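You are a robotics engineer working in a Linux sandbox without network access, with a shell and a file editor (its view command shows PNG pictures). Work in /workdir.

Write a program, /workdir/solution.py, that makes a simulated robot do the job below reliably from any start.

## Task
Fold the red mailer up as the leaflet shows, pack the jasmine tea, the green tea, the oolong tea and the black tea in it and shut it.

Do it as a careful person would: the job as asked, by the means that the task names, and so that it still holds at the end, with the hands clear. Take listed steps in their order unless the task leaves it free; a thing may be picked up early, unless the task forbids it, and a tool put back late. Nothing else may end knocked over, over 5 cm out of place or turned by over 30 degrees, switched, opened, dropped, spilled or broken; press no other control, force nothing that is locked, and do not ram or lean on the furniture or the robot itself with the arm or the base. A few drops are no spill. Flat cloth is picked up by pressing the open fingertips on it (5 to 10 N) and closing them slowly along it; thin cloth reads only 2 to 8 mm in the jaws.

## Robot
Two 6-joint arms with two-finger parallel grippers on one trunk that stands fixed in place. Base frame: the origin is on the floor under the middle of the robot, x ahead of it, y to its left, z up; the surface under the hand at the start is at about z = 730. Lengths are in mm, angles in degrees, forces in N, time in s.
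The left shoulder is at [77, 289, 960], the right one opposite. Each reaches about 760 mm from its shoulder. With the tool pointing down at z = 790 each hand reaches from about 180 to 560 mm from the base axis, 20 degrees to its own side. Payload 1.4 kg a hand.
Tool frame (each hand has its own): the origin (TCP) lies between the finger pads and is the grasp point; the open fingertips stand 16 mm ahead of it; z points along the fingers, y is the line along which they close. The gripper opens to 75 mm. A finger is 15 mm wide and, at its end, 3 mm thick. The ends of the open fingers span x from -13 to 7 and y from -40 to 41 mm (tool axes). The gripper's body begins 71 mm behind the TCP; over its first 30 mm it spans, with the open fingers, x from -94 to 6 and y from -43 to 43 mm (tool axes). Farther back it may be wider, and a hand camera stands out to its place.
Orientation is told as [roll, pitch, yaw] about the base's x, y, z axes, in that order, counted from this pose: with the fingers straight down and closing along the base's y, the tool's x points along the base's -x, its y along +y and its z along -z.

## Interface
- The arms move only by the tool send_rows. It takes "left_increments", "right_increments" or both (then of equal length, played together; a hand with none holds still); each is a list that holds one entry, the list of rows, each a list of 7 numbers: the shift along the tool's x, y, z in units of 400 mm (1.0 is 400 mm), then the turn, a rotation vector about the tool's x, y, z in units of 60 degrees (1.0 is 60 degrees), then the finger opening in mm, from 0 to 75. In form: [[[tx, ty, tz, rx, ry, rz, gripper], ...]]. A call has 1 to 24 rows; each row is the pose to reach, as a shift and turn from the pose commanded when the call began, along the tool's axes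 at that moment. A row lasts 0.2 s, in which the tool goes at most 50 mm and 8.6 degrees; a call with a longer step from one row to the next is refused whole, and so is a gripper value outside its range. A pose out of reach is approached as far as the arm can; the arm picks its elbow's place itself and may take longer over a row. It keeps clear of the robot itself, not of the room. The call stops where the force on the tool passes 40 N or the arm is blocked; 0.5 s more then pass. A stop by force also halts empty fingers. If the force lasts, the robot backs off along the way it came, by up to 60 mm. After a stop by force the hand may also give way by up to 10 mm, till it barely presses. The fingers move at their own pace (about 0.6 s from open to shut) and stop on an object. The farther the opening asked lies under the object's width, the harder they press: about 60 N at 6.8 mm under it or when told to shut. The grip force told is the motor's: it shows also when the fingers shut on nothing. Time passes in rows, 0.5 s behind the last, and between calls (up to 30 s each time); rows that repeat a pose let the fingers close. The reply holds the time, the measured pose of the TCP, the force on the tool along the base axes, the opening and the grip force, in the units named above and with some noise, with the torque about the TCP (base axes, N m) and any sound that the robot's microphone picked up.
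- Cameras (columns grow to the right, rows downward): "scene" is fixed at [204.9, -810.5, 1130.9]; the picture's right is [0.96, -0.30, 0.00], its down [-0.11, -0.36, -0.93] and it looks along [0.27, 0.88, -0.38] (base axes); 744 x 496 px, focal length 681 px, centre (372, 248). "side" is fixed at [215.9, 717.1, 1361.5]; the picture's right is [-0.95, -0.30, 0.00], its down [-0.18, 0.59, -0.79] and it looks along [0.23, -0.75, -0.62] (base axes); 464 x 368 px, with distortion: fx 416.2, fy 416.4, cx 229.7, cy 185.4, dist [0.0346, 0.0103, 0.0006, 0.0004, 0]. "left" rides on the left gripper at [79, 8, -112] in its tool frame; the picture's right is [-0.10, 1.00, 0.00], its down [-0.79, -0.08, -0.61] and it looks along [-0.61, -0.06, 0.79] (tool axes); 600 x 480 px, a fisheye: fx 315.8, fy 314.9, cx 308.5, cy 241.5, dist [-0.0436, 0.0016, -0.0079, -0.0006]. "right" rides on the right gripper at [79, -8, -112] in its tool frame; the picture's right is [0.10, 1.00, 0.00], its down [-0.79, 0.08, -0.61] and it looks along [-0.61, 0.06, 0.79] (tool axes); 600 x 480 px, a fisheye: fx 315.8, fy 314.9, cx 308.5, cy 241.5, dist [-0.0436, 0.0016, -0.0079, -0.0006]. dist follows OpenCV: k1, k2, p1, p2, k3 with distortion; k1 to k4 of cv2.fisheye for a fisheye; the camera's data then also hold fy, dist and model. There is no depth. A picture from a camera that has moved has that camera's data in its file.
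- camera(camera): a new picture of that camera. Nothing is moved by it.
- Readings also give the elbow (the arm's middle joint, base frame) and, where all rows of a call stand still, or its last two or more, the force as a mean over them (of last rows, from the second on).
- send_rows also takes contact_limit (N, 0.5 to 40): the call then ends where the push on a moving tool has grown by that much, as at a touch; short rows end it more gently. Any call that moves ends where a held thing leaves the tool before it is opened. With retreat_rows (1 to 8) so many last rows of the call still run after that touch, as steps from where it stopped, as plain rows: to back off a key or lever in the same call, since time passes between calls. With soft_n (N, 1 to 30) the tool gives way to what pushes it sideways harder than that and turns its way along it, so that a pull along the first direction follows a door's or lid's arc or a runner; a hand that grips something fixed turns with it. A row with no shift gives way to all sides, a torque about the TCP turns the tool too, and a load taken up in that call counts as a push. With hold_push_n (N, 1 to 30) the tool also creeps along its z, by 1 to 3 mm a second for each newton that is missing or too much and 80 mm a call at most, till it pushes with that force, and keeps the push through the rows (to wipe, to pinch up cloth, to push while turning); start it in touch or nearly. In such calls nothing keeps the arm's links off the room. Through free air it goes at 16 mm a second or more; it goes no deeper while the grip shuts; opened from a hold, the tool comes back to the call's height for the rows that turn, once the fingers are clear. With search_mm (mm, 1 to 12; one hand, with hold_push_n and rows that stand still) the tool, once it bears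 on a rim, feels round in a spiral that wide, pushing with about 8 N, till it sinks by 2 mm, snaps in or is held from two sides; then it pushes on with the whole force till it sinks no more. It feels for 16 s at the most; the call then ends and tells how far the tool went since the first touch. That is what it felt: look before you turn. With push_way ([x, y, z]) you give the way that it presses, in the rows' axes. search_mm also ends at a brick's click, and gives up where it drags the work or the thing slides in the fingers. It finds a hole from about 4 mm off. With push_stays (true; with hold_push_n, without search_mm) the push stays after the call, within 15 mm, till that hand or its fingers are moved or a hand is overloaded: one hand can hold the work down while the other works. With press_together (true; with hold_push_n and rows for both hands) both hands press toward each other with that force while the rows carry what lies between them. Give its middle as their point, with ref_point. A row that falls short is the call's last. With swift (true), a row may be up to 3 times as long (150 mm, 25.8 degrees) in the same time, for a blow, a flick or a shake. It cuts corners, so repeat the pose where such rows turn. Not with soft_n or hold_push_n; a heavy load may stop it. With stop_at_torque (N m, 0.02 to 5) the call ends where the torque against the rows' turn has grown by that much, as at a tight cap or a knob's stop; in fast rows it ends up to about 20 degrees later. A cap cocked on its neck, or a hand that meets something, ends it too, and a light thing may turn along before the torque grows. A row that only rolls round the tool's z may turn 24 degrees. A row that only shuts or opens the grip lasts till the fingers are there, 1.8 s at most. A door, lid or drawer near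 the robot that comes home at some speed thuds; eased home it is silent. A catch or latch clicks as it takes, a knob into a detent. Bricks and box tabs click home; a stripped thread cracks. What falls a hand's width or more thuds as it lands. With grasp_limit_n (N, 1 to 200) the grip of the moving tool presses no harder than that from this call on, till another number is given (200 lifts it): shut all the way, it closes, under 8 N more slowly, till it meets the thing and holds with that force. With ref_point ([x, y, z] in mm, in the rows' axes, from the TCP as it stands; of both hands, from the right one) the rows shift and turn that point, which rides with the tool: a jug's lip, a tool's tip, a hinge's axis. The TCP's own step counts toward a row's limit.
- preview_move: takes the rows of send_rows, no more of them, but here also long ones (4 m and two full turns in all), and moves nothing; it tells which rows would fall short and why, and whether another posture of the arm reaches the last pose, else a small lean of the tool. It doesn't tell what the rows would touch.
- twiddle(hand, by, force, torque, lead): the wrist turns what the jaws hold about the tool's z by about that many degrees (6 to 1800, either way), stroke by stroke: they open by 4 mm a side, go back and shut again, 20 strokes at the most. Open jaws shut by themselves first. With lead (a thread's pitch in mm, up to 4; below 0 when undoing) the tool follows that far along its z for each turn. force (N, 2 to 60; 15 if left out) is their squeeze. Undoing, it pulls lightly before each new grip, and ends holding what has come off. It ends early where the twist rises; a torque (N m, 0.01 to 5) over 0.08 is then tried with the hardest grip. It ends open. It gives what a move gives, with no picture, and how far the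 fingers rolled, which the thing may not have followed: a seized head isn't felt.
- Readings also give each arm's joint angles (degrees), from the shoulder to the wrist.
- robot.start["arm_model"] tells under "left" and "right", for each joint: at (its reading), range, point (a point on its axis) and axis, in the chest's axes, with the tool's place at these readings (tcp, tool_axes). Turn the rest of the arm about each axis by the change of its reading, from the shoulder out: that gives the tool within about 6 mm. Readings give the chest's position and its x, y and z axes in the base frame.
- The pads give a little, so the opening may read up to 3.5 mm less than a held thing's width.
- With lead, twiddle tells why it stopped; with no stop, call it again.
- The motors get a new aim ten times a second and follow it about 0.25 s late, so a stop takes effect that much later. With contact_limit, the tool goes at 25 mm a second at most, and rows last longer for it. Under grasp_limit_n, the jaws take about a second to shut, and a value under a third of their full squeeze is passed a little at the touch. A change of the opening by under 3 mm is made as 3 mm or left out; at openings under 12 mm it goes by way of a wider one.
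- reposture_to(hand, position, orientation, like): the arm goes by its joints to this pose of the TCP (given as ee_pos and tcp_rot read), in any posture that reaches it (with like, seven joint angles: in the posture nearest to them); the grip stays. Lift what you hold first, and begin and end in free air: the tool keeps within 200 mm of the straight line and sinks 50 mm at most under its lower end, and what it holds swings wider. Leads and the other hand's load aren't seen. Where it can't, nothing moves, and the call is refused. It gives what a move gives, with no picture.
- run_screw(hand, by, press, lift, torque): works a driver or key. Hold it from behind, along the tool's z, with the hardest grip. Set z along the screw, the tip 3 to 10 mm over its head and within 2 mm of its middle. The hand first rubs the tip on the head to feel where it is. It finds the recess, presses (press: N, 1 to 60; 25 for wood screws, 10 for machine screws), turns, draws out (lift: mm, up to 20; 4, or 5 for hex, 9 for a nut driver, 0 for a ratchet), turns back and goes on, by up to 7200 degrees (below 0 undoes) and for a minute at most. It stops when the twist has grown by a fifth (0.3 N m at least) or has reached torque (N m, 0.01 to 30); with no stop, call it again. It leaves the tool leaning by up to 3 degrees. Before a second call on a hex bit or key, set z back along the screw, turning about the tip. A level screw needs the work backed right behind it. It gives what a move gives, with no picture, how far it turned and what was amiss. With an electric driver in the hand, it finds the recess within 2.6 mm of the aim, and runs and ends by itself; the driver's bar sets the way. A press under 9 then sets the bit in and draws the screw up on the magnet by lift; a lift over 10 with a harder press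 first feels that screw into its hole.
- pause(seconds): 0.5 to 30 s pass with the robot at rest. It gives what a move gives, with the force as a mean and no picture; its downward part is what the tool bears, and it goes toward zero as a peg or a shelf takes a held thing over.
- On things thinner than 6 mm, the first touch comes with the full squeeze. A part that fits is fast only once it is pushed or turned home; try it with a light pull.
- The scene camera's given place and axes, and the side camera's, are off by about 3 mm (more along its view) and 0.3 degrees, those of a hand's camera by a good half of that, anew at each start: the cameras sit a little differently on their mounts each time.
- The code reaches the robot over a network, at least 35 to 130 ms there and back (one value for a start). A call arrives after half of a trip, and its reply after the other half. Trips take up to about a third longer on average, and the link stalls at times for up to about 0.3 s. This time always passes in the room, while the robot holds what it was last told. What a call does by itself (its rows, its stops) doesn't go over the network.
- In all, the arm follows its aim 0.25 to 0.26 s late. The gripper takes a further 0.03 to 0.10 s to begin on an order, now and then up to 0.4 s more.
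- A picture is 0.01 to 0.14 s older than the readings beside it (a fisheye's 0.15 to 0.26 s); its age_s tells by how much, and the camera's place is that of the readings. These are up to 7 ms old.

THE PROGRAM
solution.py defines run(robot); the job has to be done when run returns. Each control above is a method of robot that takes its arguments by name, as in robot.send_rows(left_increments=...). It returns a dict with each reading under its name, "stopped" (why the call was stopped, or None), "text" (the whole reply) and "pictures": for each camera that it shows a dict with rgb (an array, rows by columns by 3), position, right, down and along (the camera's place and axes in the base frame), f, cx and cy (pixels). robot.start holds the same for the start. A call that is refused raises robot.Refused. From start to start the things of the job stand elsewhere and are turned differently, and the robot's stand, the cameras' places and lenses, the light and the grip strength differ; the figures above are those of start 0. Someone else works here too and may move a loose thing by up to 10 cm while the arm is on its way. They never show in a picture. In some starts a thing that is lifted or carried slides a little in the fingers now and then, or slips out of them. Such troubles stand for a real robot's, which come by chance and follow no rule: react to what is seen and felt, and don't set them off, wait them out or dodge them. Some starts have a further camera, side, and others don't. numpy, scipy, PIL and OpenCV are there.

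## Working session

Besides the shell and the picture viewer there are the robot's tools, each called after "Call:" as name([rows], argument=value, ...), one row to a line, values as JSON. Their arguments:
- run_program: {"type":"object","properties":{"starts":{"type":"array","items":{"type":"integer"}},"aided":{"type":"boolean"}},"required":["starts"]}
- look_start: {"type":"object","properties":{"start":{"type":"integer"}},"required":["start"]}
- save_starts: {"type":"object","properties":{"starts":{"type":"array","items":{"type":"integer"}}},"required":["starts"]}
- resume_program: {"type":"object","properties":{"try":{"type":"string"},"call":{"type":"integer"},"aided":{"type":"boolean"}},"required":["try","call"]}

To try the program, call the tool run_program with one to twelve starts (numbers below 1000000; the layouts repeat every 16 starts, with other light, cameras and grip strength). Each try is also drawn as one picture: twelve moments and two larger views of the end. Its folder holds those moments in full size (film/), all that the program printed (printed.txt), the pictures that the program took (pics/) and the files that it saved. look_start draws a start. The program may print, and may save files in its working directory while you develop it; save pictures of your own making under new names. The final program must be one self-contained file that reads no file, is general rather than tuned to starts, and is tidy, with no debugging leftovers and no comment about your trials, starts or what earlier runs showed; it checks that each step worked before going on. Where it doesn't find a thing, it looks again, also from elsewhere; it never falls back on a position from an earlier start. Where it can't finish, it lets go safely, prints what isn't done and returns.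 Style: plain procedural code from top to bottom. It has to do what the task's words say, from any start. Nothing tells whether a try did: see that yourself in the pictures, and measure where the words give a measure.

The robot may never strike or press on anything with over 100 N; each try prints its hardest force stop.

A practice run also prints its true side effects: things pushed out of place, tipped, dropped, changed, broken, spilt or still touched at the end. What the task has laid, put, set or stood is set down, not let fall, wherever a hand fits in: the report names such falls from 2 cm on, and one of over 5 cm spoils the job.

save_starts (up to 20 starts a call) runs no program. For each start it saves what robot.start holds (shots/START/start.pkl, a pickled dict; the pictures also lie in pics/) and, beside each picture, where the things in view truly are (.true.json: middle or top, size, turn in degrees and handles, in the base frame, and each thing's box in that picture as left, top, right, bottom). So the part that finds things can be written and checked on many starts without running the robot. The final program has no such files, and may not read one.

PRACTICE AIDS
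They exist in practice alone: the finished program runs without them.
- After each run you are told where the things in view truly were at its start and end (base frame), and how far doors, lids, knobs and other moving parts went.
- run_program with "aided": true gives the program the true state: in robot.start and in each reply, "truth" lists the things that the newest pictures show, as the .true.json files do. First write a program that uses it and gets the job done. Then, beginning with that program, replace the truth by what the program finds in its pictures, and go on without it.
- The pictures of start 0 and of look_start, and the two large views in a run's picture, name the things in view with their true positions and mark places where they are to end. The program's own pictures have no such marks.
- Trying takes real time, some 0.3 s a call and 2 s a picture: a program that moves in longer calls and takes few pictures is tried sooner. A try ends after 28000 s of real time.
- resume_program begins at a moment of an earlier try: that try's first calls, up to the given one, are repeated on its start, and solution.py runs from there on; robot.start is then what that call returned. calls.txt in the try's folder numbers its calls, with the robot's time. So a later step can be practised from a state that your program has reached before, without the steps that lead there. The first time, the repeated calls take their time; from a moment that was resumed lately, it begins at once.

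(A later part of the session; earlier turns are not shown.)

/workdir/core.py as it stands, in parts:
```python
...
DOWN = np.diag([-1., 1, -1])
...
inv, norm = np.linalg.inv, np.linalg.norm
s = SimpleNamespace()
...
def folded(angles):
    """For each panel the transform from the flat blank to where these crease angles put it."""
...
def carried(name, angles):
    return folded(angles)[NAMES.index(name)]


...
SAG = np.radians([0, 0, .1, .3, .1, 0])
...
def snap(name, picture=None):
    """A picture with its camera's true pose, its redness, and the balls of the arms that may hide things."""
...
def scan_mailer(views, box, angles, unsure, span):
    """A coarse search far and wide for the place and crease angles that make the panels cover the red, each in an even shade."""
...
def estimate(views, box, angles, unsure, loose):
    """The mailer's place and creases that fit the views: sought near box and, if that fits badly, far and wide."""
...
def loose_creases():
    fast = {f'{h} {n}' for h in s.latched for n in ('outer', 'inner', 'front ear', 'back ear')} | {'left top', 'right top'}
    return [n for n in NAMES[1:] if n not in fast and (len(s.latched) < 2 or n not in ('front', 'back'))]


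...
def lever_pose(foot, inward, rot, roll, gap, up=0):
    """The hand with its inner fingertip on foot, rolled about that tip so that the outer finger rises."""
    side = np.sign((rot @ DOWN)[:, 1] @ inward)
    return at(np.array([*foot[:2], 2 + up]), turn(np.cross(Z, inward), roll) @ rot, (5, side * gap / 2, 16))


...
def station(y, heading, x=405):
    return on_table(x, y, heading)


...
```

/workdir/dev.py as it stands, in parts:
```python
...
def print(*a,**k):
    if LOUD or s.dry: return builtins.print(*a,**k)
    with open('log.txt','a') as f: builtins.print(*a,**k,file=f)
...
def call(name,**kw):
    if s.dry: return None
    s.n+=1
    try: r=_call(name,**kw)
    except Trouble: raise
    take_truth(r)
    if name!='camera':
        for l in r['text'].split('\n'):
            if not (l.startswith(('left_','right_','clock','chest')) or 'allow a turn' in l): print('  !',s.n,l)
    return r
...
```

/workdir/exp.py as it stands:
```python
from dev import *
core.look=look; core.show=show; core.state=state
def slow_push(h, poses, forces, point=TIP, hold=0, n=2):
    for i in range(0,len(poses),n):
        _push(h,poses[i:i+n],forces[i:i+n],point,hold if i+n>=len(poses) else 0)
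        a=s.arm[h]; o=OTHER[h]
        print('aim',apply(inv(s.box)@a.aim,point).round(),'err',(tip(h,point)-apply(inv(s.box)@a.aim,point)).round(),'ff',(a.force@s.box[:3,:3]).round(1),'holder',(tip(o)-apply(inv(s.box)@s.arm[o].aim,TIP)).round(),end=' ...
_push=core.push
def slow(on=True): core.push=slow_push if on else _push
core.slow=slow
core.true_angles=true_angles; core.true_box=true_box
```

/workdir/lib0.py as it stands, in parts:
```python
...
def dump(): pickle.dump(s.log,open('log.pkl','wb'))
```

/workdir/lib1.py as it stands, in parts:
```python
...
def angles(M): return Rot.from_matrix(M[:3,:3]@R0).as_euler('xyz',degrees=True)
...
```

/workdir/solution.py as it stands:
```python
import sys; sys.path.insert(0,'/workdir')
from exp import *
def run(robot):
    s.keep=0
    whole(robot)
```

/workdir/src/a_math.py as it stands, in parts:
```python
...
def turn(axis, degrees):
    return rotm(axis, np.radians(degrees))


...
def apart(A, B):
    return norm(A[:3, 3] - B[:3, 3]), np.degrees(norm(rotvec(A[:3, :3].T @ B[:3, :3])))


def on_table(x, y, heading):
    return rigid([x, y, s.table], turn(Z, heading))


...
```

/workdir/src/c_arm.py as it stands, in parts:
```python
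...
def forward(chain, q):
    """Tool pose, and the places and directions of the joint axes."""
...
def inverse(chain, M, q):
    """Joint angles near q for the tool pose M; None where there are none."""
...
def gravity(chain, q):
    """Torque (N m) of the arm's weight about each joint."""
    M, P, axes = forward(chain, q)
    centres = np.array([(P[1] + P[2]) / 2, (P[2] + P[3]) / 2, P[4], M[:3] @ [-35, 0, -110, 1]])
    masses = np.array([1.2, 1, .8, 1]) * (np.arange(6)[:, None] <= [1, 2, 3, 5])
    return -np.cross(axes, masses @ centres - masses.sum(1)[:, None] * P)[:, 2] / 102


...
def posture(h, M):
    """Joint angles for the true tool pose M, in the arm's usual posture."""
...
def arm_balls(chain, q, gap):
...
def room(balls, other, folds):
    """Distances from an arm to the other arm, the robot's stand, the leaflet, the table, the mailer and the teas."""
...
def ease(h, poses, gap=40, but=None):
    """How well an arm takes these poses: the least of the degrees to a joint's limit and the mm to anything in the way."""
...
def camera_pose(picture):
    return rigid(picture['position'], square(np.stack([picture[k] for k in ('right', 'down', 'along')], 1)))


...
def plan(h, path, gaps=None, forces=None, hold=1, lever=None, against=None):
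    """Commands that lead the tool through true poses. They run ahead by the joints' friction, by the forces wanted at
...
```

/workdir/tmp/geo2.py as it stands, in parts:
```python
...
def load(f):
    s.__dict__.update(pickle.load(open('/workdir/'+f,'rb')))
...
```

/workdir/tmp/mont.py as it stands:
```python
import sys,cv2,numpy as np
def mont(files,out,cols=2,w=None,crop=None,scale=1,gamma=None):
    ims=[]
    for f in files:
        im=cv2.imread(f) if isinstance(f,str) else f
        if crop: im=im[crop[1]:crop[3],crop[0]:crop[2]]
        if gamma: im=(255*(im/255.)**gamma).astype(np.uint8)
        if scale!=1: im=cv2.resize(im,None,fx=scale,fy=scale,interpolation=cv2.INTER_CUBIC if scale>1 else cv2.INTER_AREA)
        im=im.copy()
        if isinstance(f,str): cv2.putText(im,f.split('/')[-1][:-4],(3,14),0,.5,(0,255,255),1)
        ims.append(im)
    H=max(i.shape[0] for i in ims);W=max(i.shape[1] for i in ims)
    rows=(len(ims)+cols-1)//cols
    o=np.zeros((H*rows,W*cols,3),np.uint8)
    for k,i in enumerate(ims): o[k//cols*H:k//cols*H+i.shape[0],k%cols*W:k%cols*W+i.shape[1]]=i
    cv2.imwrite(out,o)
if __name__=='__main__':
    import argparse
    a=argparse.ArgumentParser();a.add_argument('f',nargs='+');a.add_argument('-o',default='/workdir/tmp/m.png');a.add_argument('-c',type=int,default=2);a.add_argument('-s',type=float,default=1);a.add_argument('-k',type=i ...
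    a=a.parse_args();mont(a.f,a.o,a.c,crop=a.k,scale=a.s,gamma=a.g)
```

```bash
cd /workdir; echo ---7; awk '/## curl_sides/{p=1} p' runs/112_start7/log.txt | cut -c1-170 | grep -v '^swung' | head -52; echo ---8; awk '/## make_room/{p=1} /## curl_sides/{p=0} /## raise_back/{p=1} p' runs/112_start8/log.txt | cut -c1-190 | head -48
```

```text
---7
## curl_sides call 56 t 93.7 real 84
lift left left 14 T 512 68 125  
  sv 61 off [2. 0.] 0.5 moved 0 0 q 0.99 1s 
top l [  4.7 155.3  -2.6] g 52.8 11.5 F [-5.3, 0.4, 22.0]  T 514 69 125  li=51
top l [ -1.8 154.1  -2.4] g 49.0 9.3 F [-5.7, 1.3, 21.5]  T 512 72 126  li=70
  sv 80 off [2. 2.] 0.3 moved 4 1 q 0.99 1s li 33/32
take left right 47 0.5 0.5 T 512 73 126  li=32
  sv 86 off [2. 1.] 0.3 moved 1 0 q 0.97 1s 
took r [  1.5 172.5  23.5] g 1.9 36.8 F [-3.0, -1.7, 5.2]  T 514 76 126  li=45 lt=2
  sv 105 off [-0.  2.] -0.1 moved 3 0 q 0.98 1s li 58/58
take left left 43 1.0 None T 480 67 66  li=58
  sv 110 off [-1.  2.] 0.0 moved 1 0 q 0.98 1s 
took l [  0.4 165.   26.6] g 1.5 36.4 F [0.9, 2.2, -0.1]  T 479 66 66  li=67
  sv 123 off [-1.  2.] -0.1 moved 2 0 q 0.95 1s li 58/58
lift right right 14 T 372 40 6  li=58
  sv 127 off [-2.  2.] -0.1 moved 1 0 q 0.98 1s 
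top r [   0.9 -148.8    0.3] g 58.1 22.9 F [-2.4, -2.2, 23.0]  T 371 40 6  li=58 ri=56
top r [   6.7 -148.5    0.8] g 14.4 0.2 F [-2.6, -2.6, 20.4]  T 370 38 6  li=56 rt=11 ri=116
  sv 152 off [-2.  1.] 0.7 moved 4 0 q 0.97 1s ri 59/57
take right right 58 1.0 1.0 T 370 37 5  li=56 rt=1 ri=57
  sv 156 off [-2.  2.] 0.7 moved 0 0 q 0.97 1s 
took r [  -3.5 -165.6   24.5] g 1.5 36.0 F [-0.1, -0.9, -1.0]  T 369 37 5  li=56 rt=3 ri=65
  sv 173 off [-1.  3.] 0.5 moved 5 0 q 0.96 1s ri 58/58
## raise_back call 173 t 265.9 real 341
  sv 179 off [-1.  1.] 0.4 moved 5 1 q 0.99 1s 
top l [181.7  80.6  -3.5] g 45.2 13.3 F [-4.6, 5.3, 20.4]  T 377 46 17  lw=46 ri=58
top l [182.5  77.7  -3.7] g 44.1 2.7 F [-3.6, 3.8, 20.6]  T 377 46 17  lw=69 ri=58
  sv 201 off [-2.  1.] -0.3 moved 1 0 q 0.99 1s lw 32/32
  sv 205 off [-1.  1.] -0.4 moved 0 0 q 0.84 1s ri 139/58
TROUBLE the mailer has slid in the right hand [('raise_back', 1509), ('take', 1141), ('approach', 1003), ('survey', 995)] T 377 46 18  lw=32 ri=58
  sv 225 off [-1.  1.] -0.2 moved 0 0 q 0.98 3s front 0/0 back 1/-0 lid -1/0? tuck -0/0? lfe -1/0 lbe -1/0 lo -1/0 li 57/56 lw 33/32 rfe 0/0 rbe -1/0 ro 0/0 ri 58/58 rw -
  sv 229 off [-2.  2.] -0.1 moved 1 0 q 0.96 1s ri 58/58
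took r [ -11.5 -173.    25.7] g 1.5 38.0 F [-4.6, -0.9, 0.8]  T 381 45 17  li=56 ri=58
  sv 238 off [-1.  2.] 0.1 moved 5 1 q 0.78 1s ri -40/58
TROUBLE the mailer has slid in the right hand [('raise_back', 1509), ('take', 1141), ('approach', 1003), ('survey', 995)] T 382 45 17  li=56 lw=32 ri=58
  sv 258 off [-1.  1.] 0.2 moved 1 0 q 0.87 3s front 0/0 back 1/-0 lid -1/0? tuck -0/0? lfe -1/0 lbe -2/0 lo -1/0 li 57/56 lw 32/32 rfe 0/0 rbe -1/0 ro 38/0 ri -36/58 rw 
  sv 263 off [-2.  1.] 0.1 moved 1 0 q 0.79 1s ro 38/0 ri -35/58
took r [  -7.8 -174.    47. ] g 0.0 1.9 F [-5.0, -2.7, 8.4]  T 380 74 15  li=56 rt=-1 ri=55
TROUBLE the right hand has missed the right inner [('raise_back', 1503), ('hold', 1397), ('take', 1148)] T 380 74 15  li=56 rt=-1 ri=55
  sv 284 off [-2.  1.] -0.2 moved 29 2 q 0.86 5s front 0/0 back 0/-0? lid -1/-0? tuck 1/0? lfe -1/0 lbe -1/0 lo -1/0 li 56/56 lw 33/32 rfe 0/0 rbe -0/0 ro 35/0 ri -32/55 
  sv 289 off [-3.  1.] -0.3 moved 1 0 q 0.79 1s ro 35/0 ri -31/55
took r [ -10.6 -174.5   38.9] g 0.0 21.8 F [-2.4, -1.9, 4.9]  T 379 95 13  li=56 rt=-1 ri=53
END T 379 95 13  li=56 lw=32 rt=-1 ri=53
real 536 clock 468.3 calls 300
---8
## make_room call 36 t 56.8 real 53
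jasmine tea [503. 275.] 107 0.87 T 325 32 -28  
green tea [ 320. -232.] 30 0.81 T 325 32 -28  
oolong tea [276. 313.] 127 0.85 T 325 32 -28  
black tea [ 418. -296.] 62 0.76 T 325 32 -28  
plan jasmine tea 14 ('left',) T 325 32 -28  
close jasmine tea [505. 275.] 107 0.82 2 T 325 32 -28  
tea l [ 32.6 298.6   3.3] g 45.5 6.2 F [-0.6, -0.7, -0.8]  T 325 32 -28  
  ! 52 stopped in row 1 (left hand): the held thing left the tool; the commanded pose is now the measured one
TROUBLE the move ended early: stopped in row 1 (left hand): the held thing left the tool; the commanded pose is now the measured one [('make_room', 1372), ('move_tea', 1313), ('travel', 558)
  sv 69 off [6. 1.] -0.5 moved 1 0 q 0.97 3s front 0/0 back 0/-0 lid -1/-0 tuck 1/-0 lfe -0/-0 lbe -0/0? lo -0/-0 li -0/0 lw -0/0? rfe -1/-0 rbe -1/0 ro 0/-0 ri -0/0 rw -0/0
jasmine tea [504. 276.] 109 0.87 T 325 32 -28  
green tea [ 320. -232.] 30 0.80 T 325 32 -28  
oolong tea [276. 313.] 127 0.85 T 325 32 -28  
black tea [ 418. -296.] 62 0.76 T 325 32 -28  
plan green tea 13 ('right',) T 325 32 -28  
close green tea [ 322. -233.] 30 0.74 2 T 325 32 -28  
tea r [ 115.9 -238.2    4.2] g 45.2 8.1 F [-0.9, 1.1, 2.2]  T 325 32 -28  
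above r [  96.2 -276.1   50.9] g 45.2 7.4 F [-2.7, -0.4, 0.9]  T 325 32 -28  
down r [  96.5 -276.     6.7] g 45.2 8.1 F [-0.2, -1.5, 9.5]  T 325 32 -28  
plan jasmine tea 14 ('left',) T 325 32 -28  
close jasmine tea [506. 276.] 111 0.81 2 T 325 32 -28  
tea l [ 35.5 296.8   2.7] g 45.2 9.3 F [4.5, 0.0, 0.2]  T 325 32 -28  
above l [ 46.3 397.3  59.1] g 45.2 8.9 F [1.0, 0.6, 2.0]  T 325 32 -28  
down l [ 41.9 393.4   3.3] g 45.2 9.1 F [2.0, 0.1, 5.1]  T 325 32 -28  
## raise_back call 188 t 282.8 real 329
swung r [  -2.6 -169.2   20.7] g 1.8 36.6 F [-5.0, -0.4, 2.7]  T 354 47 18  ri=58 front=1 li=56
  sv 194 off [ 5. -5.] -0.7 moved 6 1 q 0.98 1s 
  ! 201 stops so far: 1
  ! 201 stopped in row 6 (left hand): the arm was blocked; the commanded pose is now the measured one
TROUBLE the move ended early: stopped in row 6 (left hand): the arm was blocked; the commanded pose is now the measured one [('raise_back', 1508), ('wrench', 1043), ('go', 500), ('follow', 4
  ! 202 stops so far: 1
  ! 203 stops so far: 1
  ! 204 stops so far: 1
  ! 205 stops so far: 1
  ! 206 stops so far: 1
  ! 207 stops so far: 1
  ! 208 stops so far: 1
  ! 209 stops so far: 1
  ! 210 stops so far: 1
  ! 212 stops so far: 1
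  ! 214 stops so far: 1
  ! 215 stops so far: 1
  ! 217 stops so far: 1
  ! 219 stops so far: 1
  sv 221 off [ 4. -5.] -0.0 moved 2 0 q 0.97 3s front 1/1 back 0/-0 lid -1/0? tuck 0/0? lfe 0/0 lbe -0/0 lo 0/0 li 56/56 lw -0/1 rfe 0/0 rbe -0/0 ro 0/0 ri 59/59 rw -0/0?
  ! 222 stops so far: 1
  sv 225 off [ 4. -3.] -0.0 moved 1 0 q 0.90 1s ri 59/59
```

```bash
cd /workdir; sed -i "s/if not (l.startswith(('left_','right_','clock','chest'))/if not (l.startswith(('left_','right_','clock','chest','stops so far'))/" dev.py; grep -h TROUBLE runs/112_start1/log.txt | head -1 | sed 's/.*)\] //'; sed -n '405,411p' runs/112_start1/calls.txt | cut -c1-420; ls runs/112_start1 | head -30; ls runs/112_start7/pics | sed -n '1,200p' | grep -E '^2(0|3)' ; echo ---2;  awk '/## curl_sides/{p=1} /## raise_back/{p=0} p' runs/112_start2/log.txt | grep -v 'stops so' | cut -c1-150 | head -34
```

```text
T 413 22 -16  rbe=58 ri=58 rfe=91 lfe=90 lt=72 li=108 lo=90 lbe=90
405 580.9 s reposture_to
406 582.5 s send_rows
407 583.7 s send_rows
408 584.7 s pause
409 586.3 s send_rows
410 589.4 s send_rows
411 590.1 s reposture_to
c157.pkl
c2.pkl
c209.pkl
c268.pkl
c307.pkl
c36.pkl
c366.pkl
c70.pkl
calls.txt
film
film.png
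log.txt
pics
printed.txt
solution.py
200_left.json
200_left.png
201_right.json
201_right.png
205_scene.json
205_scene.png
206_side.json
206_side.png
207_left.json
207_left.png
230_side.json
230_side.png
231_left.json
231_left.png
233_scene.json
233_scene.png
234_side.json
234_side.png
235_left.json
235_left.png
---2
## curl_sides call 68 t 115.4 real 99
lift left right 12 T 425 -145 22  
  sv 73 off [-3. -1.] 0.2 moved 0 0 q 0.98 1s 
top r [-11.8 155.2  -1.5] g 15.1 0.1 F [4.0, -3.2, 16.4]  T 422 -144 22  
top r [ -4.7 156.1  -2.9] g 14.2 0.2 F [1.8, -0.7, 20.7]  T 423 -140 22  
  sv 92 off [-3.  1.] -0.1 moved 6 1 q 0.98 1s li 1/-0
TROUBLE the crease of the left inner stands at only 1 degrees [('curl_sides', 1847), ('curl_side', 1467), ('wrench', 1057), ('require', 1014)] T 423 -
  sv 109 off [-3. -0.] -0.1 moved 1 0 q 0.99 4s front -1/0 back -0/-0 lid -0/0? tuck 0/-0? lfe -0/0 lbe -1/0 lo -1/-0 li 1/-0 lw -1/0 rfe -0/0 rbe -1/
lift left right 12 T 423 -141 21  
  sv 113 off [-3.  0.] -0.2 moved 0 0 q 0.98 1s 
top r [ -9.7 153.9  -2.5] g 15.1 0.1 F [1.6, 0.3, 19.2]  T 421 -139 21  
top r [ -5.5 155.9  -2.2] g 53.8 1.0 F [0.5, 2.4, 22.0]  T 423 -139 21  li=49 lt=1
  sv 132 off [-3.  2.] 0.1 moved 6 3 q 0.98 1s li 20/19
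take left left 58 1.0 1.0 T 420 -148 18  li=19
  sv 137 off [-3. -0.] 0.2 moved 2 0 q 0.97 1s 
took l [  1.5 166.5  30.6] g 1.7 51.9 F [-3.0, 2.2, 7.8]  T 425 -168 18  li=39 lt=5
swung l [  3.9 136.5  42.6] g 1.7 52.6 F [-2.2, 3.4, 3.9]  T 434 -178 18  li=63 lt=9
swung l [ 15.1 137.9  43.8] g 1.7 52.0 F [4.5, -5.1, 3.0]  T 396 9 7 2 front=2 li=66 lt=5 back=-1
swung l [  9.5 131.7  32.3] g 1.7 52.4 F [-1.7, 4.1, 3.4]  T 385 49 8  front=1 li=130 lt=5
swung l [ 18.7 170.5  43.8] g 1.7 51.8 F [-1.5, 1.3, 13.7]  T 396 53 8  front=1 li=82
swung l [ 20.3 169.9  36.5] g 1.7 52.4 F [2.5, 1.0, 7.6]  T 391 32 5  front=1 li=56
  sv 150 off [-3. -1.] 0.0 moved 19 1 q 0.95 2s li 56/56
TROUBLE the mailer has slid in the left hand [('curl_sides', 1847), ('curl_side', 1492), ('survey', 995)] T 391 32 5  front=1 li=56
  sv 168 off [-3. -1.] -0.1 moved 1 0 q 0.99 4s front 1/1 back -0/-0 lid 0/0? tuck -0/-0? lfe -0/0 lbe -0/0 lo -0/-0 li 55/56 lw -0/0? rfe -1/0 rbe -1
lift right right 14 T 391 32 5  front=1 li=56
  sv 172 off [-3. -1.] -0.0 moved 1 0 q 0.97 1s 
top r [   3.5 -152.4   -0.5] g 52.8 10.7 F [-1.1, -4.2, 20.9]  T 391 32 5  front=1 li=56 ri=50
top r [   3.3 -152.2   -0.2] g 50.2 8.8 F [0.1, -1.8, 21.7]  T 391 32 5  front=1 li=56 ri=69
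  sv 194 off [-3. -1.] -0.4 moved 0 0 q 0.98 1s ri 33/32
take right right 58 1.0 1.0 T 391 32 5  front=1 li=56 ri=32
  sv 198 off [-3. -1.] -0.3 moved 0 0 q 0.97 1s 
took r [  -2.7 -172.8   22.4] g 1.7 52.5 F [-4.1, -0.6, 6.3]  T 391 36 4  front=1 rt=3 li=56 ri=44
swung r [  -0.3 -151.5   31.5] g 1.7 51.5 F [-1.1, -0.3, -0.6]  T 389 44 5 1 front=1 rt=7 li=56 ri=69
swung r [   8.9 -160.3   33.7] g 1.7 51.8 F [6.3, 0.9, 0.5]  T 389 44 5 3 front=3 rt=8 li=56 ri=70
```

```bash
cd /workdir; awk '/## right_ears/{p=1} /## left_wall/{p=0} p' runs/112_start2/log.txt | grep -v 'stops so' | cut -c1-170 | head -14;  awk '/## right_wall/{p=1} /## pack/{p=0} p' runs/112_start2/log.txt | grep -v 'stops so' | sed 's/the move ended early.*)\]//' | cut -c1-170 | grep -vE '^swung|^\(1' | head -40; sed -n '200,202p' runs/112_start8/calls.txt | cut -c1-700
```

```text
## right_ears call 361 t 550.6 real 678
swung r [   2.7 -175.1   26. ] g 1.7 51.5 F [5.3, -3.0, 2.2]  T 411 5 10  front=81 rfe=-32 li=56 ri=57 back=52
  sv 368 off [-4. -1.] 0.2 moved 7 2 q 0.88 1s li 56/56
took l [-13.3 172.9  25.1] g 1.7 52.0 F [-4.2, 1.0, 2.5]  T 412 5 9  rfe=-32 lfe=89 li=56 ri=57 lbe=88
swung l [-12.4 168.2  24.4] g 1.7 51.7 F [-4.8, -2.9, 3.2]  T 411 24 -14  front=81 lfe=89 li=55 ri=57 back=52 lbe=88 lw=13
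  sv 381 off [-2.  0.] -0.1 moved 6 1 q 0.88 1s back 49/52
over r [ 61.  -79.1  49.6] g 0.0 40.1 F [2.9, -7.0, 4.5]  T 411 28 -14 11 lfe=89 li=55 ri=57 lo=11 lt=-1 back=92 rbe=40 rw=-5
  sv 395 off [-3. -2.] 0.5 moved 4 0 q 0.91 1s back 64/92? rbe 18/18
TROUBLE the crease of the right back ear stands at only 18 degrees [('right_ears', 1671), ('fold_back_ear', 1571), ('require', 1014)] T 408 27 -15  lfe=89 li=55 ri=57 rbe
  sv 415 off [-2. -2.] 0.3 moved 1 0 q 0.94 4s front 82/81 back 65/68 lid 3/-0 tuck -0/0 lfe 89/89 lbe 88/88 lo 0/0? li 54/55 lw 14/13 rfe -32/-32 rbe 18/18 ro 1/0 ri 56/
  sv 419 off [-1. -2.] 0.3 moved 1 0 q 0.96 1s li 54/55
took l [-11.  173.2  25.1] g 1.7 52.1 F [0.0, 0.8, -0.4]  T 409 26 -14  front=81 lfe=89 li=55 back=67 lbe=88 lw=13 rw=-1
  sv 427 off [-1. -2.] 0.1 moved 0 0 q 0.89 1s back 65/67
over r [ 37.8 -78.1  43.3] g 0.0 10.4 F [-4.3, -2.2, 2.4]  T 408 27 -15  lfe=89 li=55 ri=57 back=62 rbe=112 rw=-1
## right_wall call 543 t 829.6 real 1095
  sv 547 off [-2.  0.] -0.5 moved 2 0 q 0.91 1s 
took l [ 0.1 88.7 34.8] g 7.4 41.0 F [1.4, -1.7, -0.6]  T 411 32 -12  rfe=89 lfe=90 li=88 ri=57 lo=90 lt=93 rbe=59 lbe=90
  sv 561 off [-5. -1.] -0.3 moved 3 0 q 0.95 1s back 89/91 rbe 60/59?
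over r [ 46.4 -55.3  41. ] g 0.0 26.8 F [4.5, 2.0, -3.6]  T 408 -20 14  rfe=89 lfe=90 li=88 lo=90 lt=93 back=91 rbe=166 lw=10 rw=-1
  sv 574 off [-3. -3.] 0.0 moved 2 0 q 0.89 1s back 89/91? rbe 91/91
  sv 578 off [-4. -1.] -0.1 moved 1 0 q 0.90 1s 
took r [ -13.6 -171.    24.2] g 1.7 50.2 F [-1.5, -1.2, -0.8]  T 408 -20 14  front=91 rfe=89 lfe=90 li=88 ri=56 lo=90 lt=93 lw=10
  sv 592 off [-2.  1.] 0.3 moved 2 0 q 0.90 1s front 92/91 back 89/91? ro 41/41 ri 50/50
(74, 62) r [ 35.9 -79.1  61. ] g 50.6 0.6 F [2.5, -1.6, -2.2]  T 408 -21 14  rfe=90 ro=90 lfe=90 rt=2 li=87 ri=75 lo=90 lt=93 rbe=91 rw=-1
(73, 50) r [ 37.3 -76.7  51.8] g 44.9 0.2 F [-0.4, -1.5, -2.7]  T 408 -21 14  rfe=90 ro=90 lfe=90 rt=6 li=87 ri=98 lo=90 lt=93 rbe=91 rw=-1
(74, 42) r [ 37.9 -76.4  45.3] g 37.9 0.0 F [-1.0, -1.3, -3.9]  T 408 -21 14  rfe=90 ro=90 lfe=90 rt=8 li=87 ri=114 lo=90 lt=93 rbe=91 rw=-1
(76.5, 36) r [ 37.4 -77.8  39.9] g 32.4 0.7 F [-2.4, -3.1, 3.3]  T 408 -21 14  rfe=90 ro=90 lfe=90 rt=9 li=87 ri=126 lo=90 lt=93 rbe=91 rw=-1
(84.5, 31) r [ 37.7 -86.4  35.8] g 15.1 1.1 F [-3.5, -3.2, 3.6]  T 408 -21 14  rfe=90 ro=90 lfe=90 rt=36 li=87 ri=128 lo=90 lt=93 rbe=90 rw=-1
bore r [-43.7 -88.7  51.3] g 24.0 3.0 F [-6.0, 0.6, 31.3]  T 409 -23 15 7 front=91 rfe=90 ro=89 rt=80 li=88 ri=90 back=91 rbe=90 rw=-1
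  ! 610 stopped in row 2 (right hand): the force on the tool passed its limit at 40 N (the readings are from after the stop); the commanded pose is now the measured one
TROUBLE  T 411 -25 16  front=91 rfe=90 ro=90 rt=76 li=88 ri=95 back=91 rbe=90 rw=-1
  sv 627 off [-3.  0.] -0.2 moved 21 8 q 0.89 4s front 92/91 back 89/91? lid 2/-0 tuck 1/0 lw 11/10 rfe 94/89 rbe 90/89 ro 50/52 ri 26/73 rw -1/-1
  sv 631 off [-3.  1.] -0.1 moved 1 0 q 0.85 1s ri 26/73
took l [-0.1 90.1 34.3] g 7.4 40.4 F [-0.6, 0.7, -0.1]  T 386 -18 6  front=91 rfe=89 lfe=90 li=89 lo=90 lt=92 back=91 lw=10
  sv 641 off [-3. -1.] -0.4 moved 1 0 q 0.94 1s back 89/91 rbe 90/89?
  sv 645 off [-2. -0.] -0.2 moved 1 0 q 0.89 1s front 90/91 back 89/91? ro 51/51 ri 24/73
(74, 62) r [ 35.1 -78.4  61. ] g 50.9 0.0 F [1.3, -1.7, -1.2]  T 407 -24 14  rfe=90 ro=89 lfe=90 rt=43 li=89 ri=73 lo=90 lt=92 rbe=90 rw=-1
(73, 50) r [ 36.5 -76.5  51.3] g 45.1 0.1 F [-0.8, -2.5, -3.1]  T 407 -24 14  rfe=90 ro=88 lfe=90 rt=43 li=89 ri=73 lo=90 lt=92 rbe=90 rw=-1
(74, 42) r [ 35.6 -75.5  42.4] g 39.1 0.2 F [-0.8, -0.8, -0.5]  T 407 -24 14  rfe=90 ro=88 lfe=90 rt=48 li=89 ri=79 lo=90 lt=92 rbe=90 rw=-1
(76.5, 36) r [ 35.3 -78.   37. ] g 32.4 0.4 F [-3.4, -4.3, 4.3]  T 407 -24 14  rfe=90 ro=87 lfe=90 rt=52 li=89 ri=89 lo=90 lt=92 rbe=90 rw=-1
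(84.5, 31) r [ 36.2 -85.9  32.6] g 13.9 0.9 F [-3.3, -2.7, 2.9]  T 407 -24 14  rfe=90 ro=90 lfe=90 rt=61 li=89 ri=109 lo=90 lt=92 rbe=90 rw=-1
bore r [-45.7 -83.8  52.3] g 24.2 0.1 F [-10.0, 0.7, 30.5]  T 407 -25 14  front=91 rfe=90 ro=89 rt=82 li=89 ri=87 back=91 rbe=90 rw=-1
bore r [-46.5 -85.   52.7] g 18.2 5.5 F [-9.0, -3.1, 32.4]  T 407 -25 14  front=91 rfe=90 ro=89 rt=82 li=89 ri=86 back=91 rbe=90 rw=-1
flat r [-41.2 -85.8  63.8] g 7.2 34.9 F [-1.4, 0.5, -1.3]  T 407 -21 14  front=91 rfe=90 ro=90 rt=70 li=89 ri=110 back=91 rbe=90 rw=-1
bore r [-45.8 -85.4  54.8] g 7.2 35.1 F [-6.8, -4.2, 30.7]  T 407 -21 14  front=91 rfe=90 ro=90 rt=70 li=89 ri=110 back=91 rbe=90 rw=-1
  ! 672 heard: click, click
bore r [-45.7 -92.6  49.9] g 25.9 7.0 F [-6.6, -2.4, 31.2]  T 408 -26 14 16 front=91 rfe=90 ro=90 rt=97 li=89 ri=84 back=91 rbe=90 rw=-1
bore r [-46.  -92.6  49.8] g 25.7 6.7 F [-8.1, -5.3, 31.4]  T 408 -26 14 16 front=91 rfe=90 ro=90 rt=97 li=89 ri=84 back=91 rbe=90 rw=-1
flat r [-41.5 -88.3  63.2] g 7.4 32.1 F [0.7, 0.1, -1.1]  T 408 -24 13  front=91 rfe=90 ro=90 rt=94 li=89 ri=86 back=91 rbe=90 rw=-1
bore r [-45.4 -88.6  52.3] g 7.4 32.7 F [-7.8, -4.5, 31.9]  T 408 -24 13  front=91 rfe=90 ro=90 rt=94 li=89 ri=86 back=91 rbe=90 rw=-1
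  sv 687 off [-0. -1.] 0.0 moved 7 1 q 0.92 1s 
200 300.4 s send_rows
201 302.6 s send_rows
202 304.0 s reposture_to
```

```bash
cd /workdir; grep -E '^(flat|bore|  ! .*click)' runs/112_start4/log.txt | cut -c1-150; sed -n '203,205p;252,258p' runs/112_start7/calls.txt; ls runs/112_start7/pics | grep png | sed -n '/^19/,/^26/p' | tr '\n' ' '; python tmp/mont.py runs/112_start7/pics/20[567]_*.png -c 3 -s 0.8
```

```text
bore l [-40.2  84.8  52.8] g 24.0 0.2 F [-8.9, -1.4, 31.4]  T 404 23 -19  li=88 lt=76 lo=89 lfe=90 lbe=90 rbe=57 ri=58 rfe=89
bore l [-39.2  84.7  53.8] g 17.0 4.5 F [-7.5, 3.7, 31.6]  T 404 23 -19  li=93 lt=78 lo=90 lfe=90 lbe=90 rbe=58 ri=58 rfe=89
flat l [-43.9  86.8  63. ] g 7.4 31.3 F [1.2, -0.9, -0.7]  T 401 22 -17  li=111 lt=70 lo=90 lfe=90 lbe=90 rbe=59 ri=58 rfe=89
bore l [-48.5  88.2  56.4] g 7.4 30.9 F [-6.1, 2.4, 31.0]  T 401 22 -17  li=109 lt=71 lo=90 lfe=90 lbe=90 rbe=59 ri=58 rfe=89
bore l [-46.9  85.1  54.9] g 24.0 0.2 F [-8.3, -0.6, 30.4]  T 402 22 -18  li=107 lt=72 lo=90 lfe=90 lbe=90 rbe=59 ri=58 rfe=89
bore l [-47.2  87.6  55. ] g 11.2 7.3 F [-9.0, 4.0, 30.7]  T 402 22 -18  li=108 lt=71 lo=90 lfe=90 lbe=90 rbe=59 ri=58 rfe=89
flat l [-42.4  86.2  64.1] g 7.7 8.0 F [-2.8, 1.0, -0.1]  T 401 22 -17  li=111 lt=69 lo=90 lfe=90 lbe=90 rbe=59 ri=58 rfe=89
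  ! 419 heard: click, click
bore l [-47.   87.6  54.1] g 8.0 9.5 F [-7.5, 2.9, 31.5]  T 401 22 -17  li=91 lt=89 lo=90 lfe=90 lbe=90 rbe=59 ri=58 rfe=89
bore r [-42.1 -86.6  52.6] g 24.0 0.2 F [-8.5, 1.1, 31.4]  T 400 -27 14 2 lt=88 lo=90 rbe=90 rt=83 ro=89 ri=85 back=91 rfe=90 front=91
bore r [-41.1 -85.6  53.3] g 17.9 5.3 F [-9.2, -3.1, 31.5]  T 400 -27 15  lt=88 lo=90 rbe=90 rt=83 ro=89 ri=85 back=91 rfe=90 front=91
flat r [-43.1 -86.5  62.4] g 7.7 9.7 F [1.7, 0.2, -0.5]  T 395 -23 13  lt=88 lo=90 rbe=90 rt=70 ro=90 ri=110 back=91 rfe=90 front=91
  ! 501 heard: click, click
bore r [-47.6 -88.3  53.9] g 7.7 10.1 F [-8.1, -3.9, 33.3]  T 395 -23 13  lt=88 lo=90 rbe=90 rt=91 ro=90 ri=90 back=91 rfe=90 front=91
203 312.3 s camera
204 312.5 s camera
205 312.6 s camera
252 389.5 s send_rows
253 389.7 s camera
254 392.6 s send_rows
255 392.7 s camera
256 395.0 s send_rows
257 395.2 s camera
258 395.3 s camera
198_scene.png 199_side.png 200_left.png 201_right.png 205_scene.png 206_side.png 207_left.png 229_scene.png 230_side.png 231_left.png 233_scene.png 234_side.png 235_left.png 246_left.png 248_left.png 251_right.png 253_right.png 255_scene.png 256_side.png 258_scene.png 259_side.png 260_right.png 
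```

View /workdir/tmp/m.png

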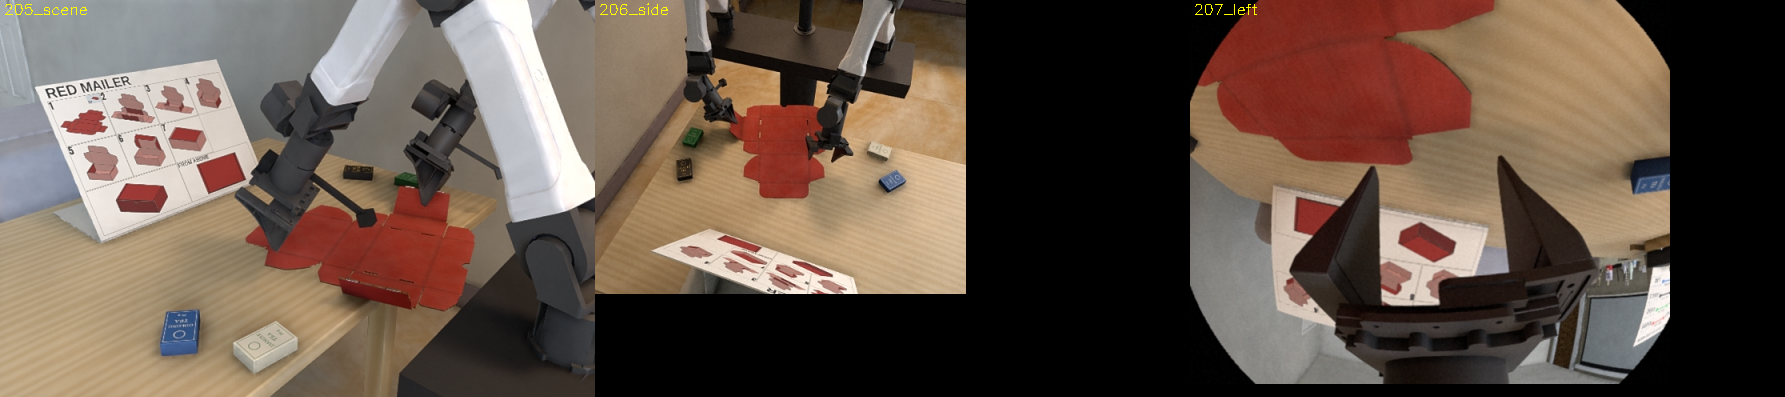

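```bash
cd /workdir; cat > tmp/redmask.py <<'E'
import sys,cv2,numpy as np
out=[]
for f in sys.argv[1:]:
    im=cv2.imread(f); rgb=im[...,::-1].astype(np.float32); r,g,b=rgb[...,0],rgb[...,1],rgb[...,2]
    red=np.clip(((r-g)/(r+g+8)-.2)/.22,0,1)
    m=cv2.cvtColor(np.uint8(red*255),cv2.COLOR_GRAY2BGR)
    k=420/im.shape[0]; out.append(np.vstack([cv2.resize(x,None,fx=k,fy=k)[:419] for x in (im,m)]))
cv2.imwrite('/workdir/tmp/m.png',np.hstack(out))
E
python tmp/redmask.py runs/112_start7/pics/{233_scene,234_side,260_right}.png
```

```text
(no output)
```

View /workdir/tmp/m.png

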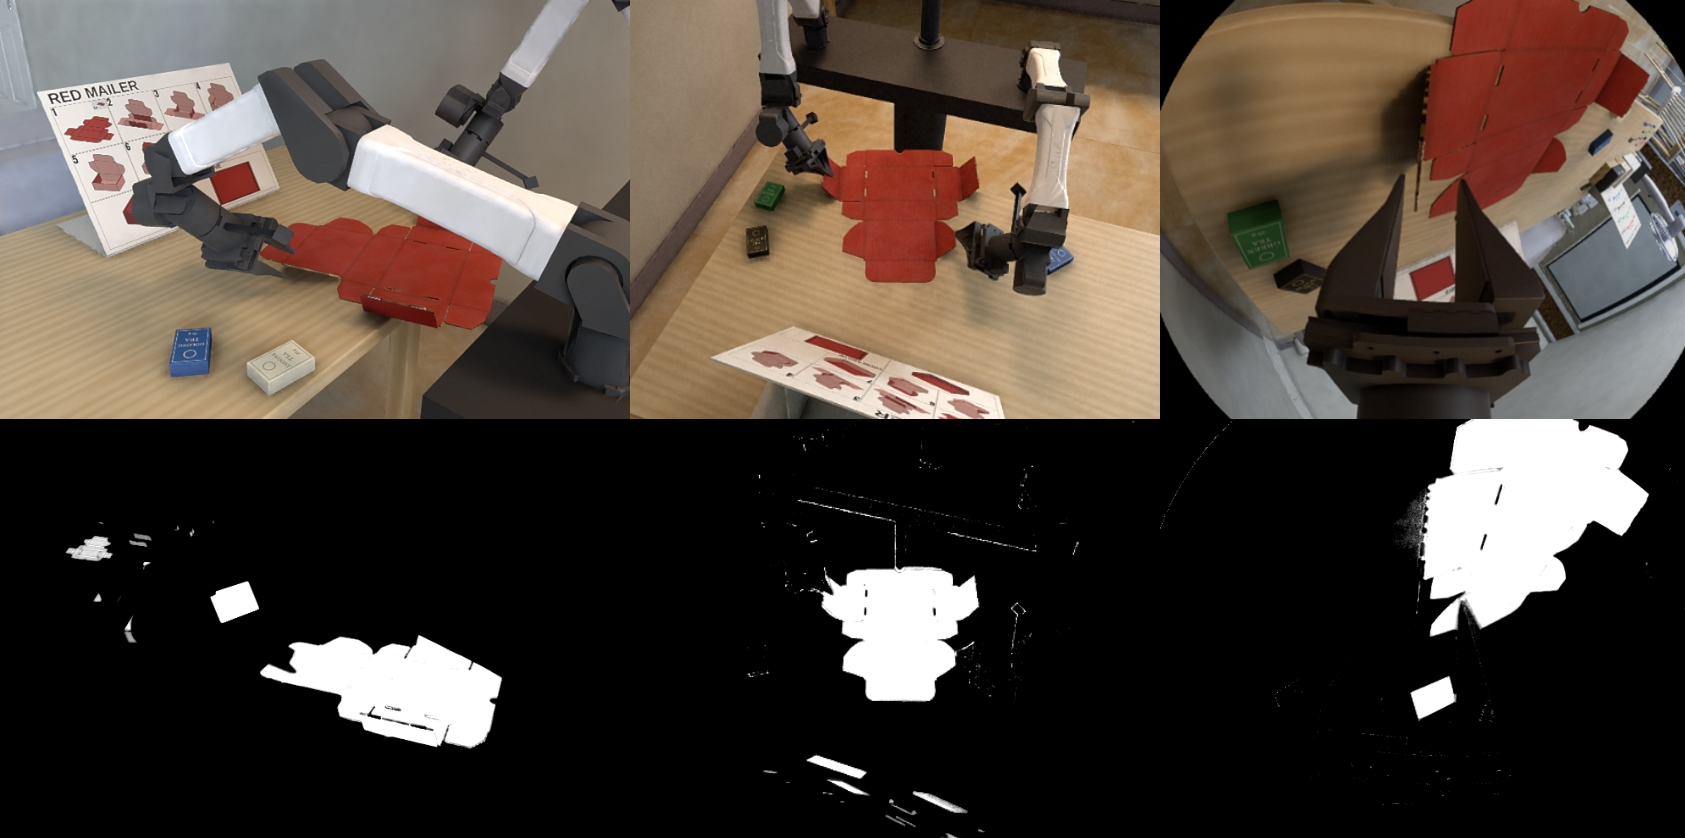

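```bash
cd /workdir; cat > tmp/re7.py <<'E'
import sys; sys.path.insert(0,'/workdir/tmp')
from geo2 import *
import json
load('runs/112_start7/c173.pkl')
def pic(n):
    d=json.load(open(f'/workdir/runs/112_start7/pics/{n}.json')); d['rgb']=cv2.imread(f'/workdir/runs/112_start7/pics/{n}.png')[...,::-1]; return d
s.box=on_table(375.5,46.5,17.3); s.angles['left wing']=32
a=s.arm[R]; a.q=posture(R,s.box@carried('right inner',s.angles)@a.holds[1]); a.gap=1.6
P=pic('207_left'); a=s.arm[L]; T=camera_pose(P)@inv(a.told_mount); a.q=inverse(a.read,T,posture(L,T)); a.q=a.q+SAG*gravity(a.read,a.q); a.gap=36
views=[snap('scene',pic('205_scene')),snap('side',pic('206_side')),snap(L,P)]
print(s.angles)
for vs in (views,views[:1],views[1:2],views[2:]):
    place,bent,cl=scan_mailer(vs,s.box,s.angles,{n:3 for n in loose_creases()},0)
    print({n:(round(bent[n]),round(cl[n])) for n in bent if n in cl and bent[n]!=s.angles.get(n,0)},apart(place,s.box),cl['right inner'])
f=estimate(views,s.box,s.angles,{},loose_creases()); print(f.quality,f.angles['right inner'])
pickle.dump((views,s.box,s.angles),open('/workdir/tmp/v7.pkl','wb'))
E
OMP_NUM_THREADS=1 python tmp/re7.py
```

```text
{'front': np.int64(0), 'back': np.int64(0), 'lid': np.int64(0), 'tuck': np.int64(0), 'left front ear': np.int64(0), 'left back ear': np.int64(0), 'left outer': np.int64(0), 'left inner': np.float64(57.990725819819765), 'left wing': 32, 'right front ear': np.int64(0), 'right back ear': np.int64(0), 'right outer': np.int64(0), 'right inner': np.float64(58.40058855230758), 'right wing': np.int64(0), 'left top': 0, 'right top': 0}
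{'left wing': (6, 57)} (np.float64(0.0), np.float64(1.5183344652682363e-15)) 13.229308246124504
{'left wing': (6, 25)} (np.float64(0.0), np.float64(0.0)) -3.2061716979434323
{} (np.float64(0.0), np.float64(0.0)) 9.31058473478096
{} (np.float64(0.0), np.float64(2.6666666666666665)) 0.0
0.989406779661017 58.40058855230758
```

```bash
cd /workdir; sed -n 1040,1045p core.py; ls runs/112_start8/film | head -20; ls runs/112_start8/pics | grep png | sed -n '/^21/,/^23/p' | tr '\n' ' '; python - <<'E'
import json
for n in (8,7,0):
    print(n,[ (t['name'],t.get('centre')) for t in json.load(open(f'/workdir/shots/{n}/pics/000_scene.true.json')) if 'leaf' in t['name']] if 0 else '')
E
python tmp/mont.py $(ls runs/112_start8/pics/*.png | awk -F/ '{n=substr($4,1,3)+0; if(n>=214&&n<=226) print}' | head -3) -c 3 -s 0.8
```

```text
                break
            shift -= miss * .8
            go(h, pose(0, 72, 6), force=[np.zeros(3)])
        go(h, pose(-1.6, width), gap=[0], lever=(2, side * 28, 16), hold=5, grasp_limit_n=8)
        roll = 0
        for wanted in (top / 2, top):
00_0s.png
01_27s.png
02_59s.png
03_97s.png
04_134s.png
05_182s.png
06_228s.png
07_283s.png
08_349s.png
09_389s.png
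10_435s.png
11_473s.png
213_scene.png 214_side.png 215_left.png 216_right.png 220_scene.png 221_side.png 222_left.png 240_left.png 242_left.png 246_right.png 248_right.png 250_scene.png 251_side.png 253_scene.png 254_side.png 255_right.png 262_scene.png 263_side.png 264_left.png 278_left.png 280_left.png 283_right.png 285_right.png 287_scene.png 288_side.png 290_scene.png 291_side.png 292_right.png 299_scene.png 300_side.png 301_left.png 315_left.png 317_left.png 320_right.png 322_right.png 324_scene.png 325_side.png 327_scene.png 328_side.png 329_right.png 336_scene.png 337_side.png 338_left.png 350_left.png 351_right.png 8 
7 
0 
```

View /workdir/tmp/m.png

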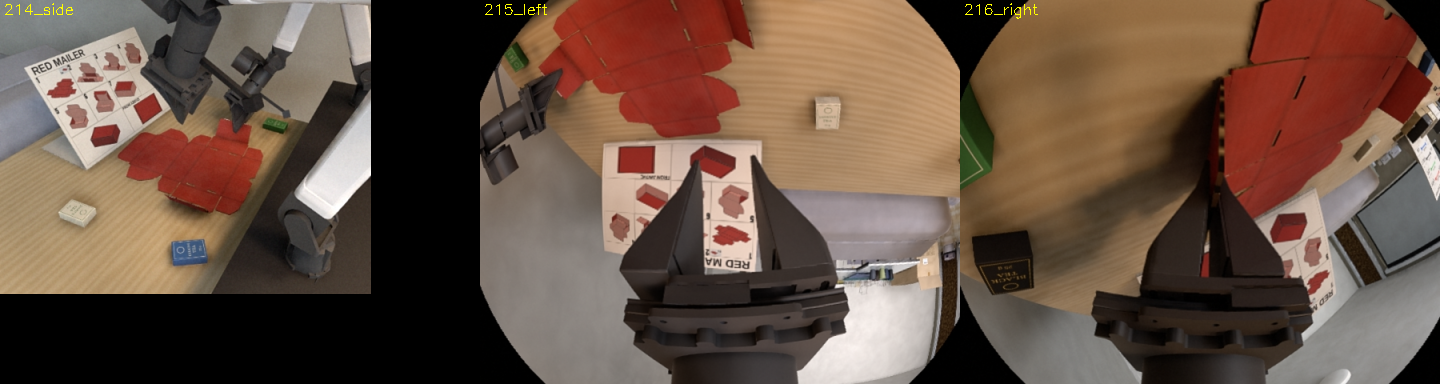

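```bash
cd /workdir; cat > tmp/blk.py <<'E'
import sys; sys.path.insert(0,'/workdir/tmp')
from geo2 import *
import glob,re
for n,c in ((8,188),(7,173),(4,155),(1,157)):
    load(f'runs/112_start{n}/c{c}.pkl'); s.box=station(45,18,s.work_x)
    rots = [turn(Y, -pitch) for pitch in (32, 38, 44)]
    sc=[min(ease(L, [lever_pose((180, 75), -Y, r, *k) for k in ((0, 72), (42, 44))], 72), 10) for r in rots]
    rot=rots[int(np.argmax(sc))]; a=s.arm[L]
    M=lever_pose((180,75),-Y,rot,-1.6,57); a.aim_q=a.q=posture(L,M); a.aim=M; a.force=-20*Z; a.way=np.zeros(6)
    side=np.sign((rot@DOWN)[:,1]@-Y)
    r=plan(L,[M],lever=(2,side*28,16))[-1]
    print(n,s.work_x,np.round(sc),'q',np.degrees(r.q),'dq',np.degrees(r.told-r.q).round(1).tolist(),np.round(apart(forward(a.true,r.told)[0],M)), room(arm_balls(a.true,r.q,72),np.zeros((1,4)),folded({}))['leaflet'].round())
E
python tmp/blk.py; grep -h "blocked" runs/*/printed.txt runs/*/log.txt 2>/dev/null | grep -o "the arm was blocked[^;]*" | sort | uniq -c; python tmp/mont.py runs/112_start8/pics/22[012]*.png -c 3 -s 0.8
```

```text
8 355 [ 5. 10. 10.] q [ 17.  44. 109.   3. 110.  27.] dq [0.0, 6.7, 3.6, 13.5, -1.7, -2.1] [134.  25.] 132.0
7 372.0 [10 10 10] q [ 17.  42. 107.   2. 107.  31.] dq [0.1, 6.5, 3.5, 11.2, -0.6, -1.8] [119.  22.] 191.0
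4 355 [10 10 10] q [ 16.  41. 111.   3. 104.  30.] dq [0.1, 6.4, 3.4, 11.2, -0.6, -1.8] [117.  22.] 126.0
1 355 [10 10 10] q [ 15.  41. 110.   2. 103.  35.] dq [0.0, 6.4, 3.4, 11.2, -0.6, -1.8] [118.  22.] 126.0
     10 the arm was blocked
      8 the arm was blocked (hand on something outside)
```

View /workdir/tmp/m.png

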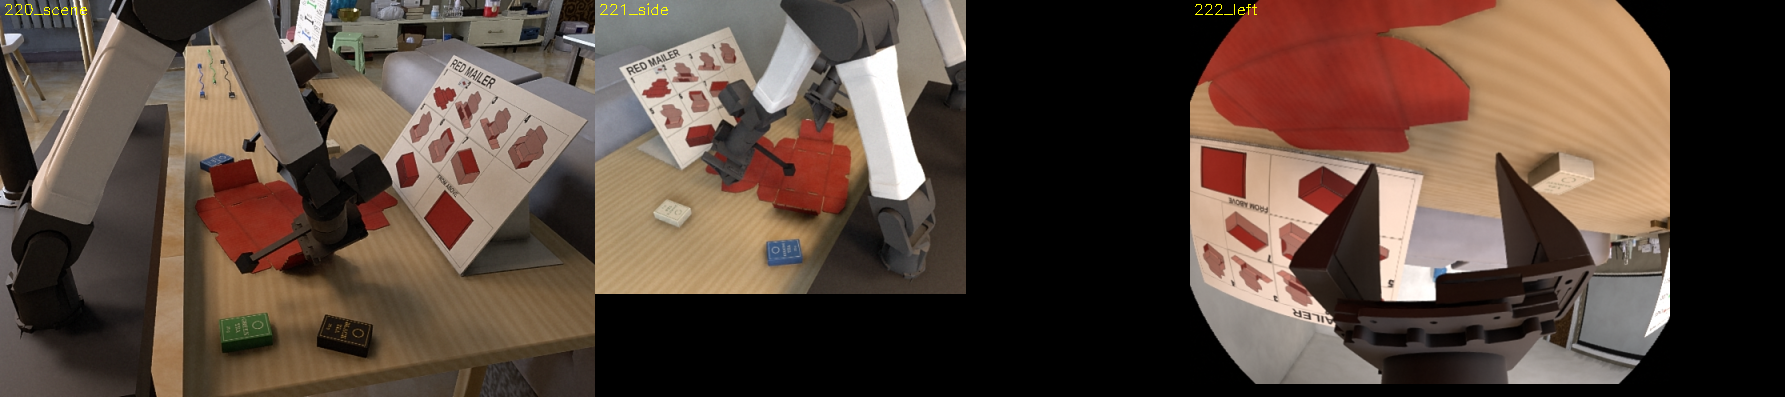

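```bash
cd /workdir; for d in runs/112_*; do echo $d $(stat -c '%y' $d/c2.pkl | cut -c12-19) $(stat -c '%y' $d/log.txt | cut -c12-19) $(stat -c '%y' $d/film.png | cut -c12-19) $(stat -c '%y' $d/solution.py | cut -c12-19); done; awk '{print $4}' runs/112_start4/calls.txt | sort | uniq -c; nproc; free -g | head -2
```

```text
runs/112_start1 18:23:55 18:40:55 00:00:00 18:23:53
runs/112_start2 18:24:11 18:54:21 00:00:00 18:24:09
runs/112_start4 18:23:54 18:48:45 00:00:00 18:23:52
runs/112_start5 18:23:54 18:26:33 00:00:00 18:23:52
runs/112_start7 18:24:11 18:33:06 00:00:00 18:24:09
runs/112_start8 18:23:54 18:32:30 00:00:00 18:23:52
    163 camera
     32 pause
      8 reposture_to
    489 send_rows
2
               total        used        free      shared  buff/cache   available
Mem:               3           0           3           0           0           3
```

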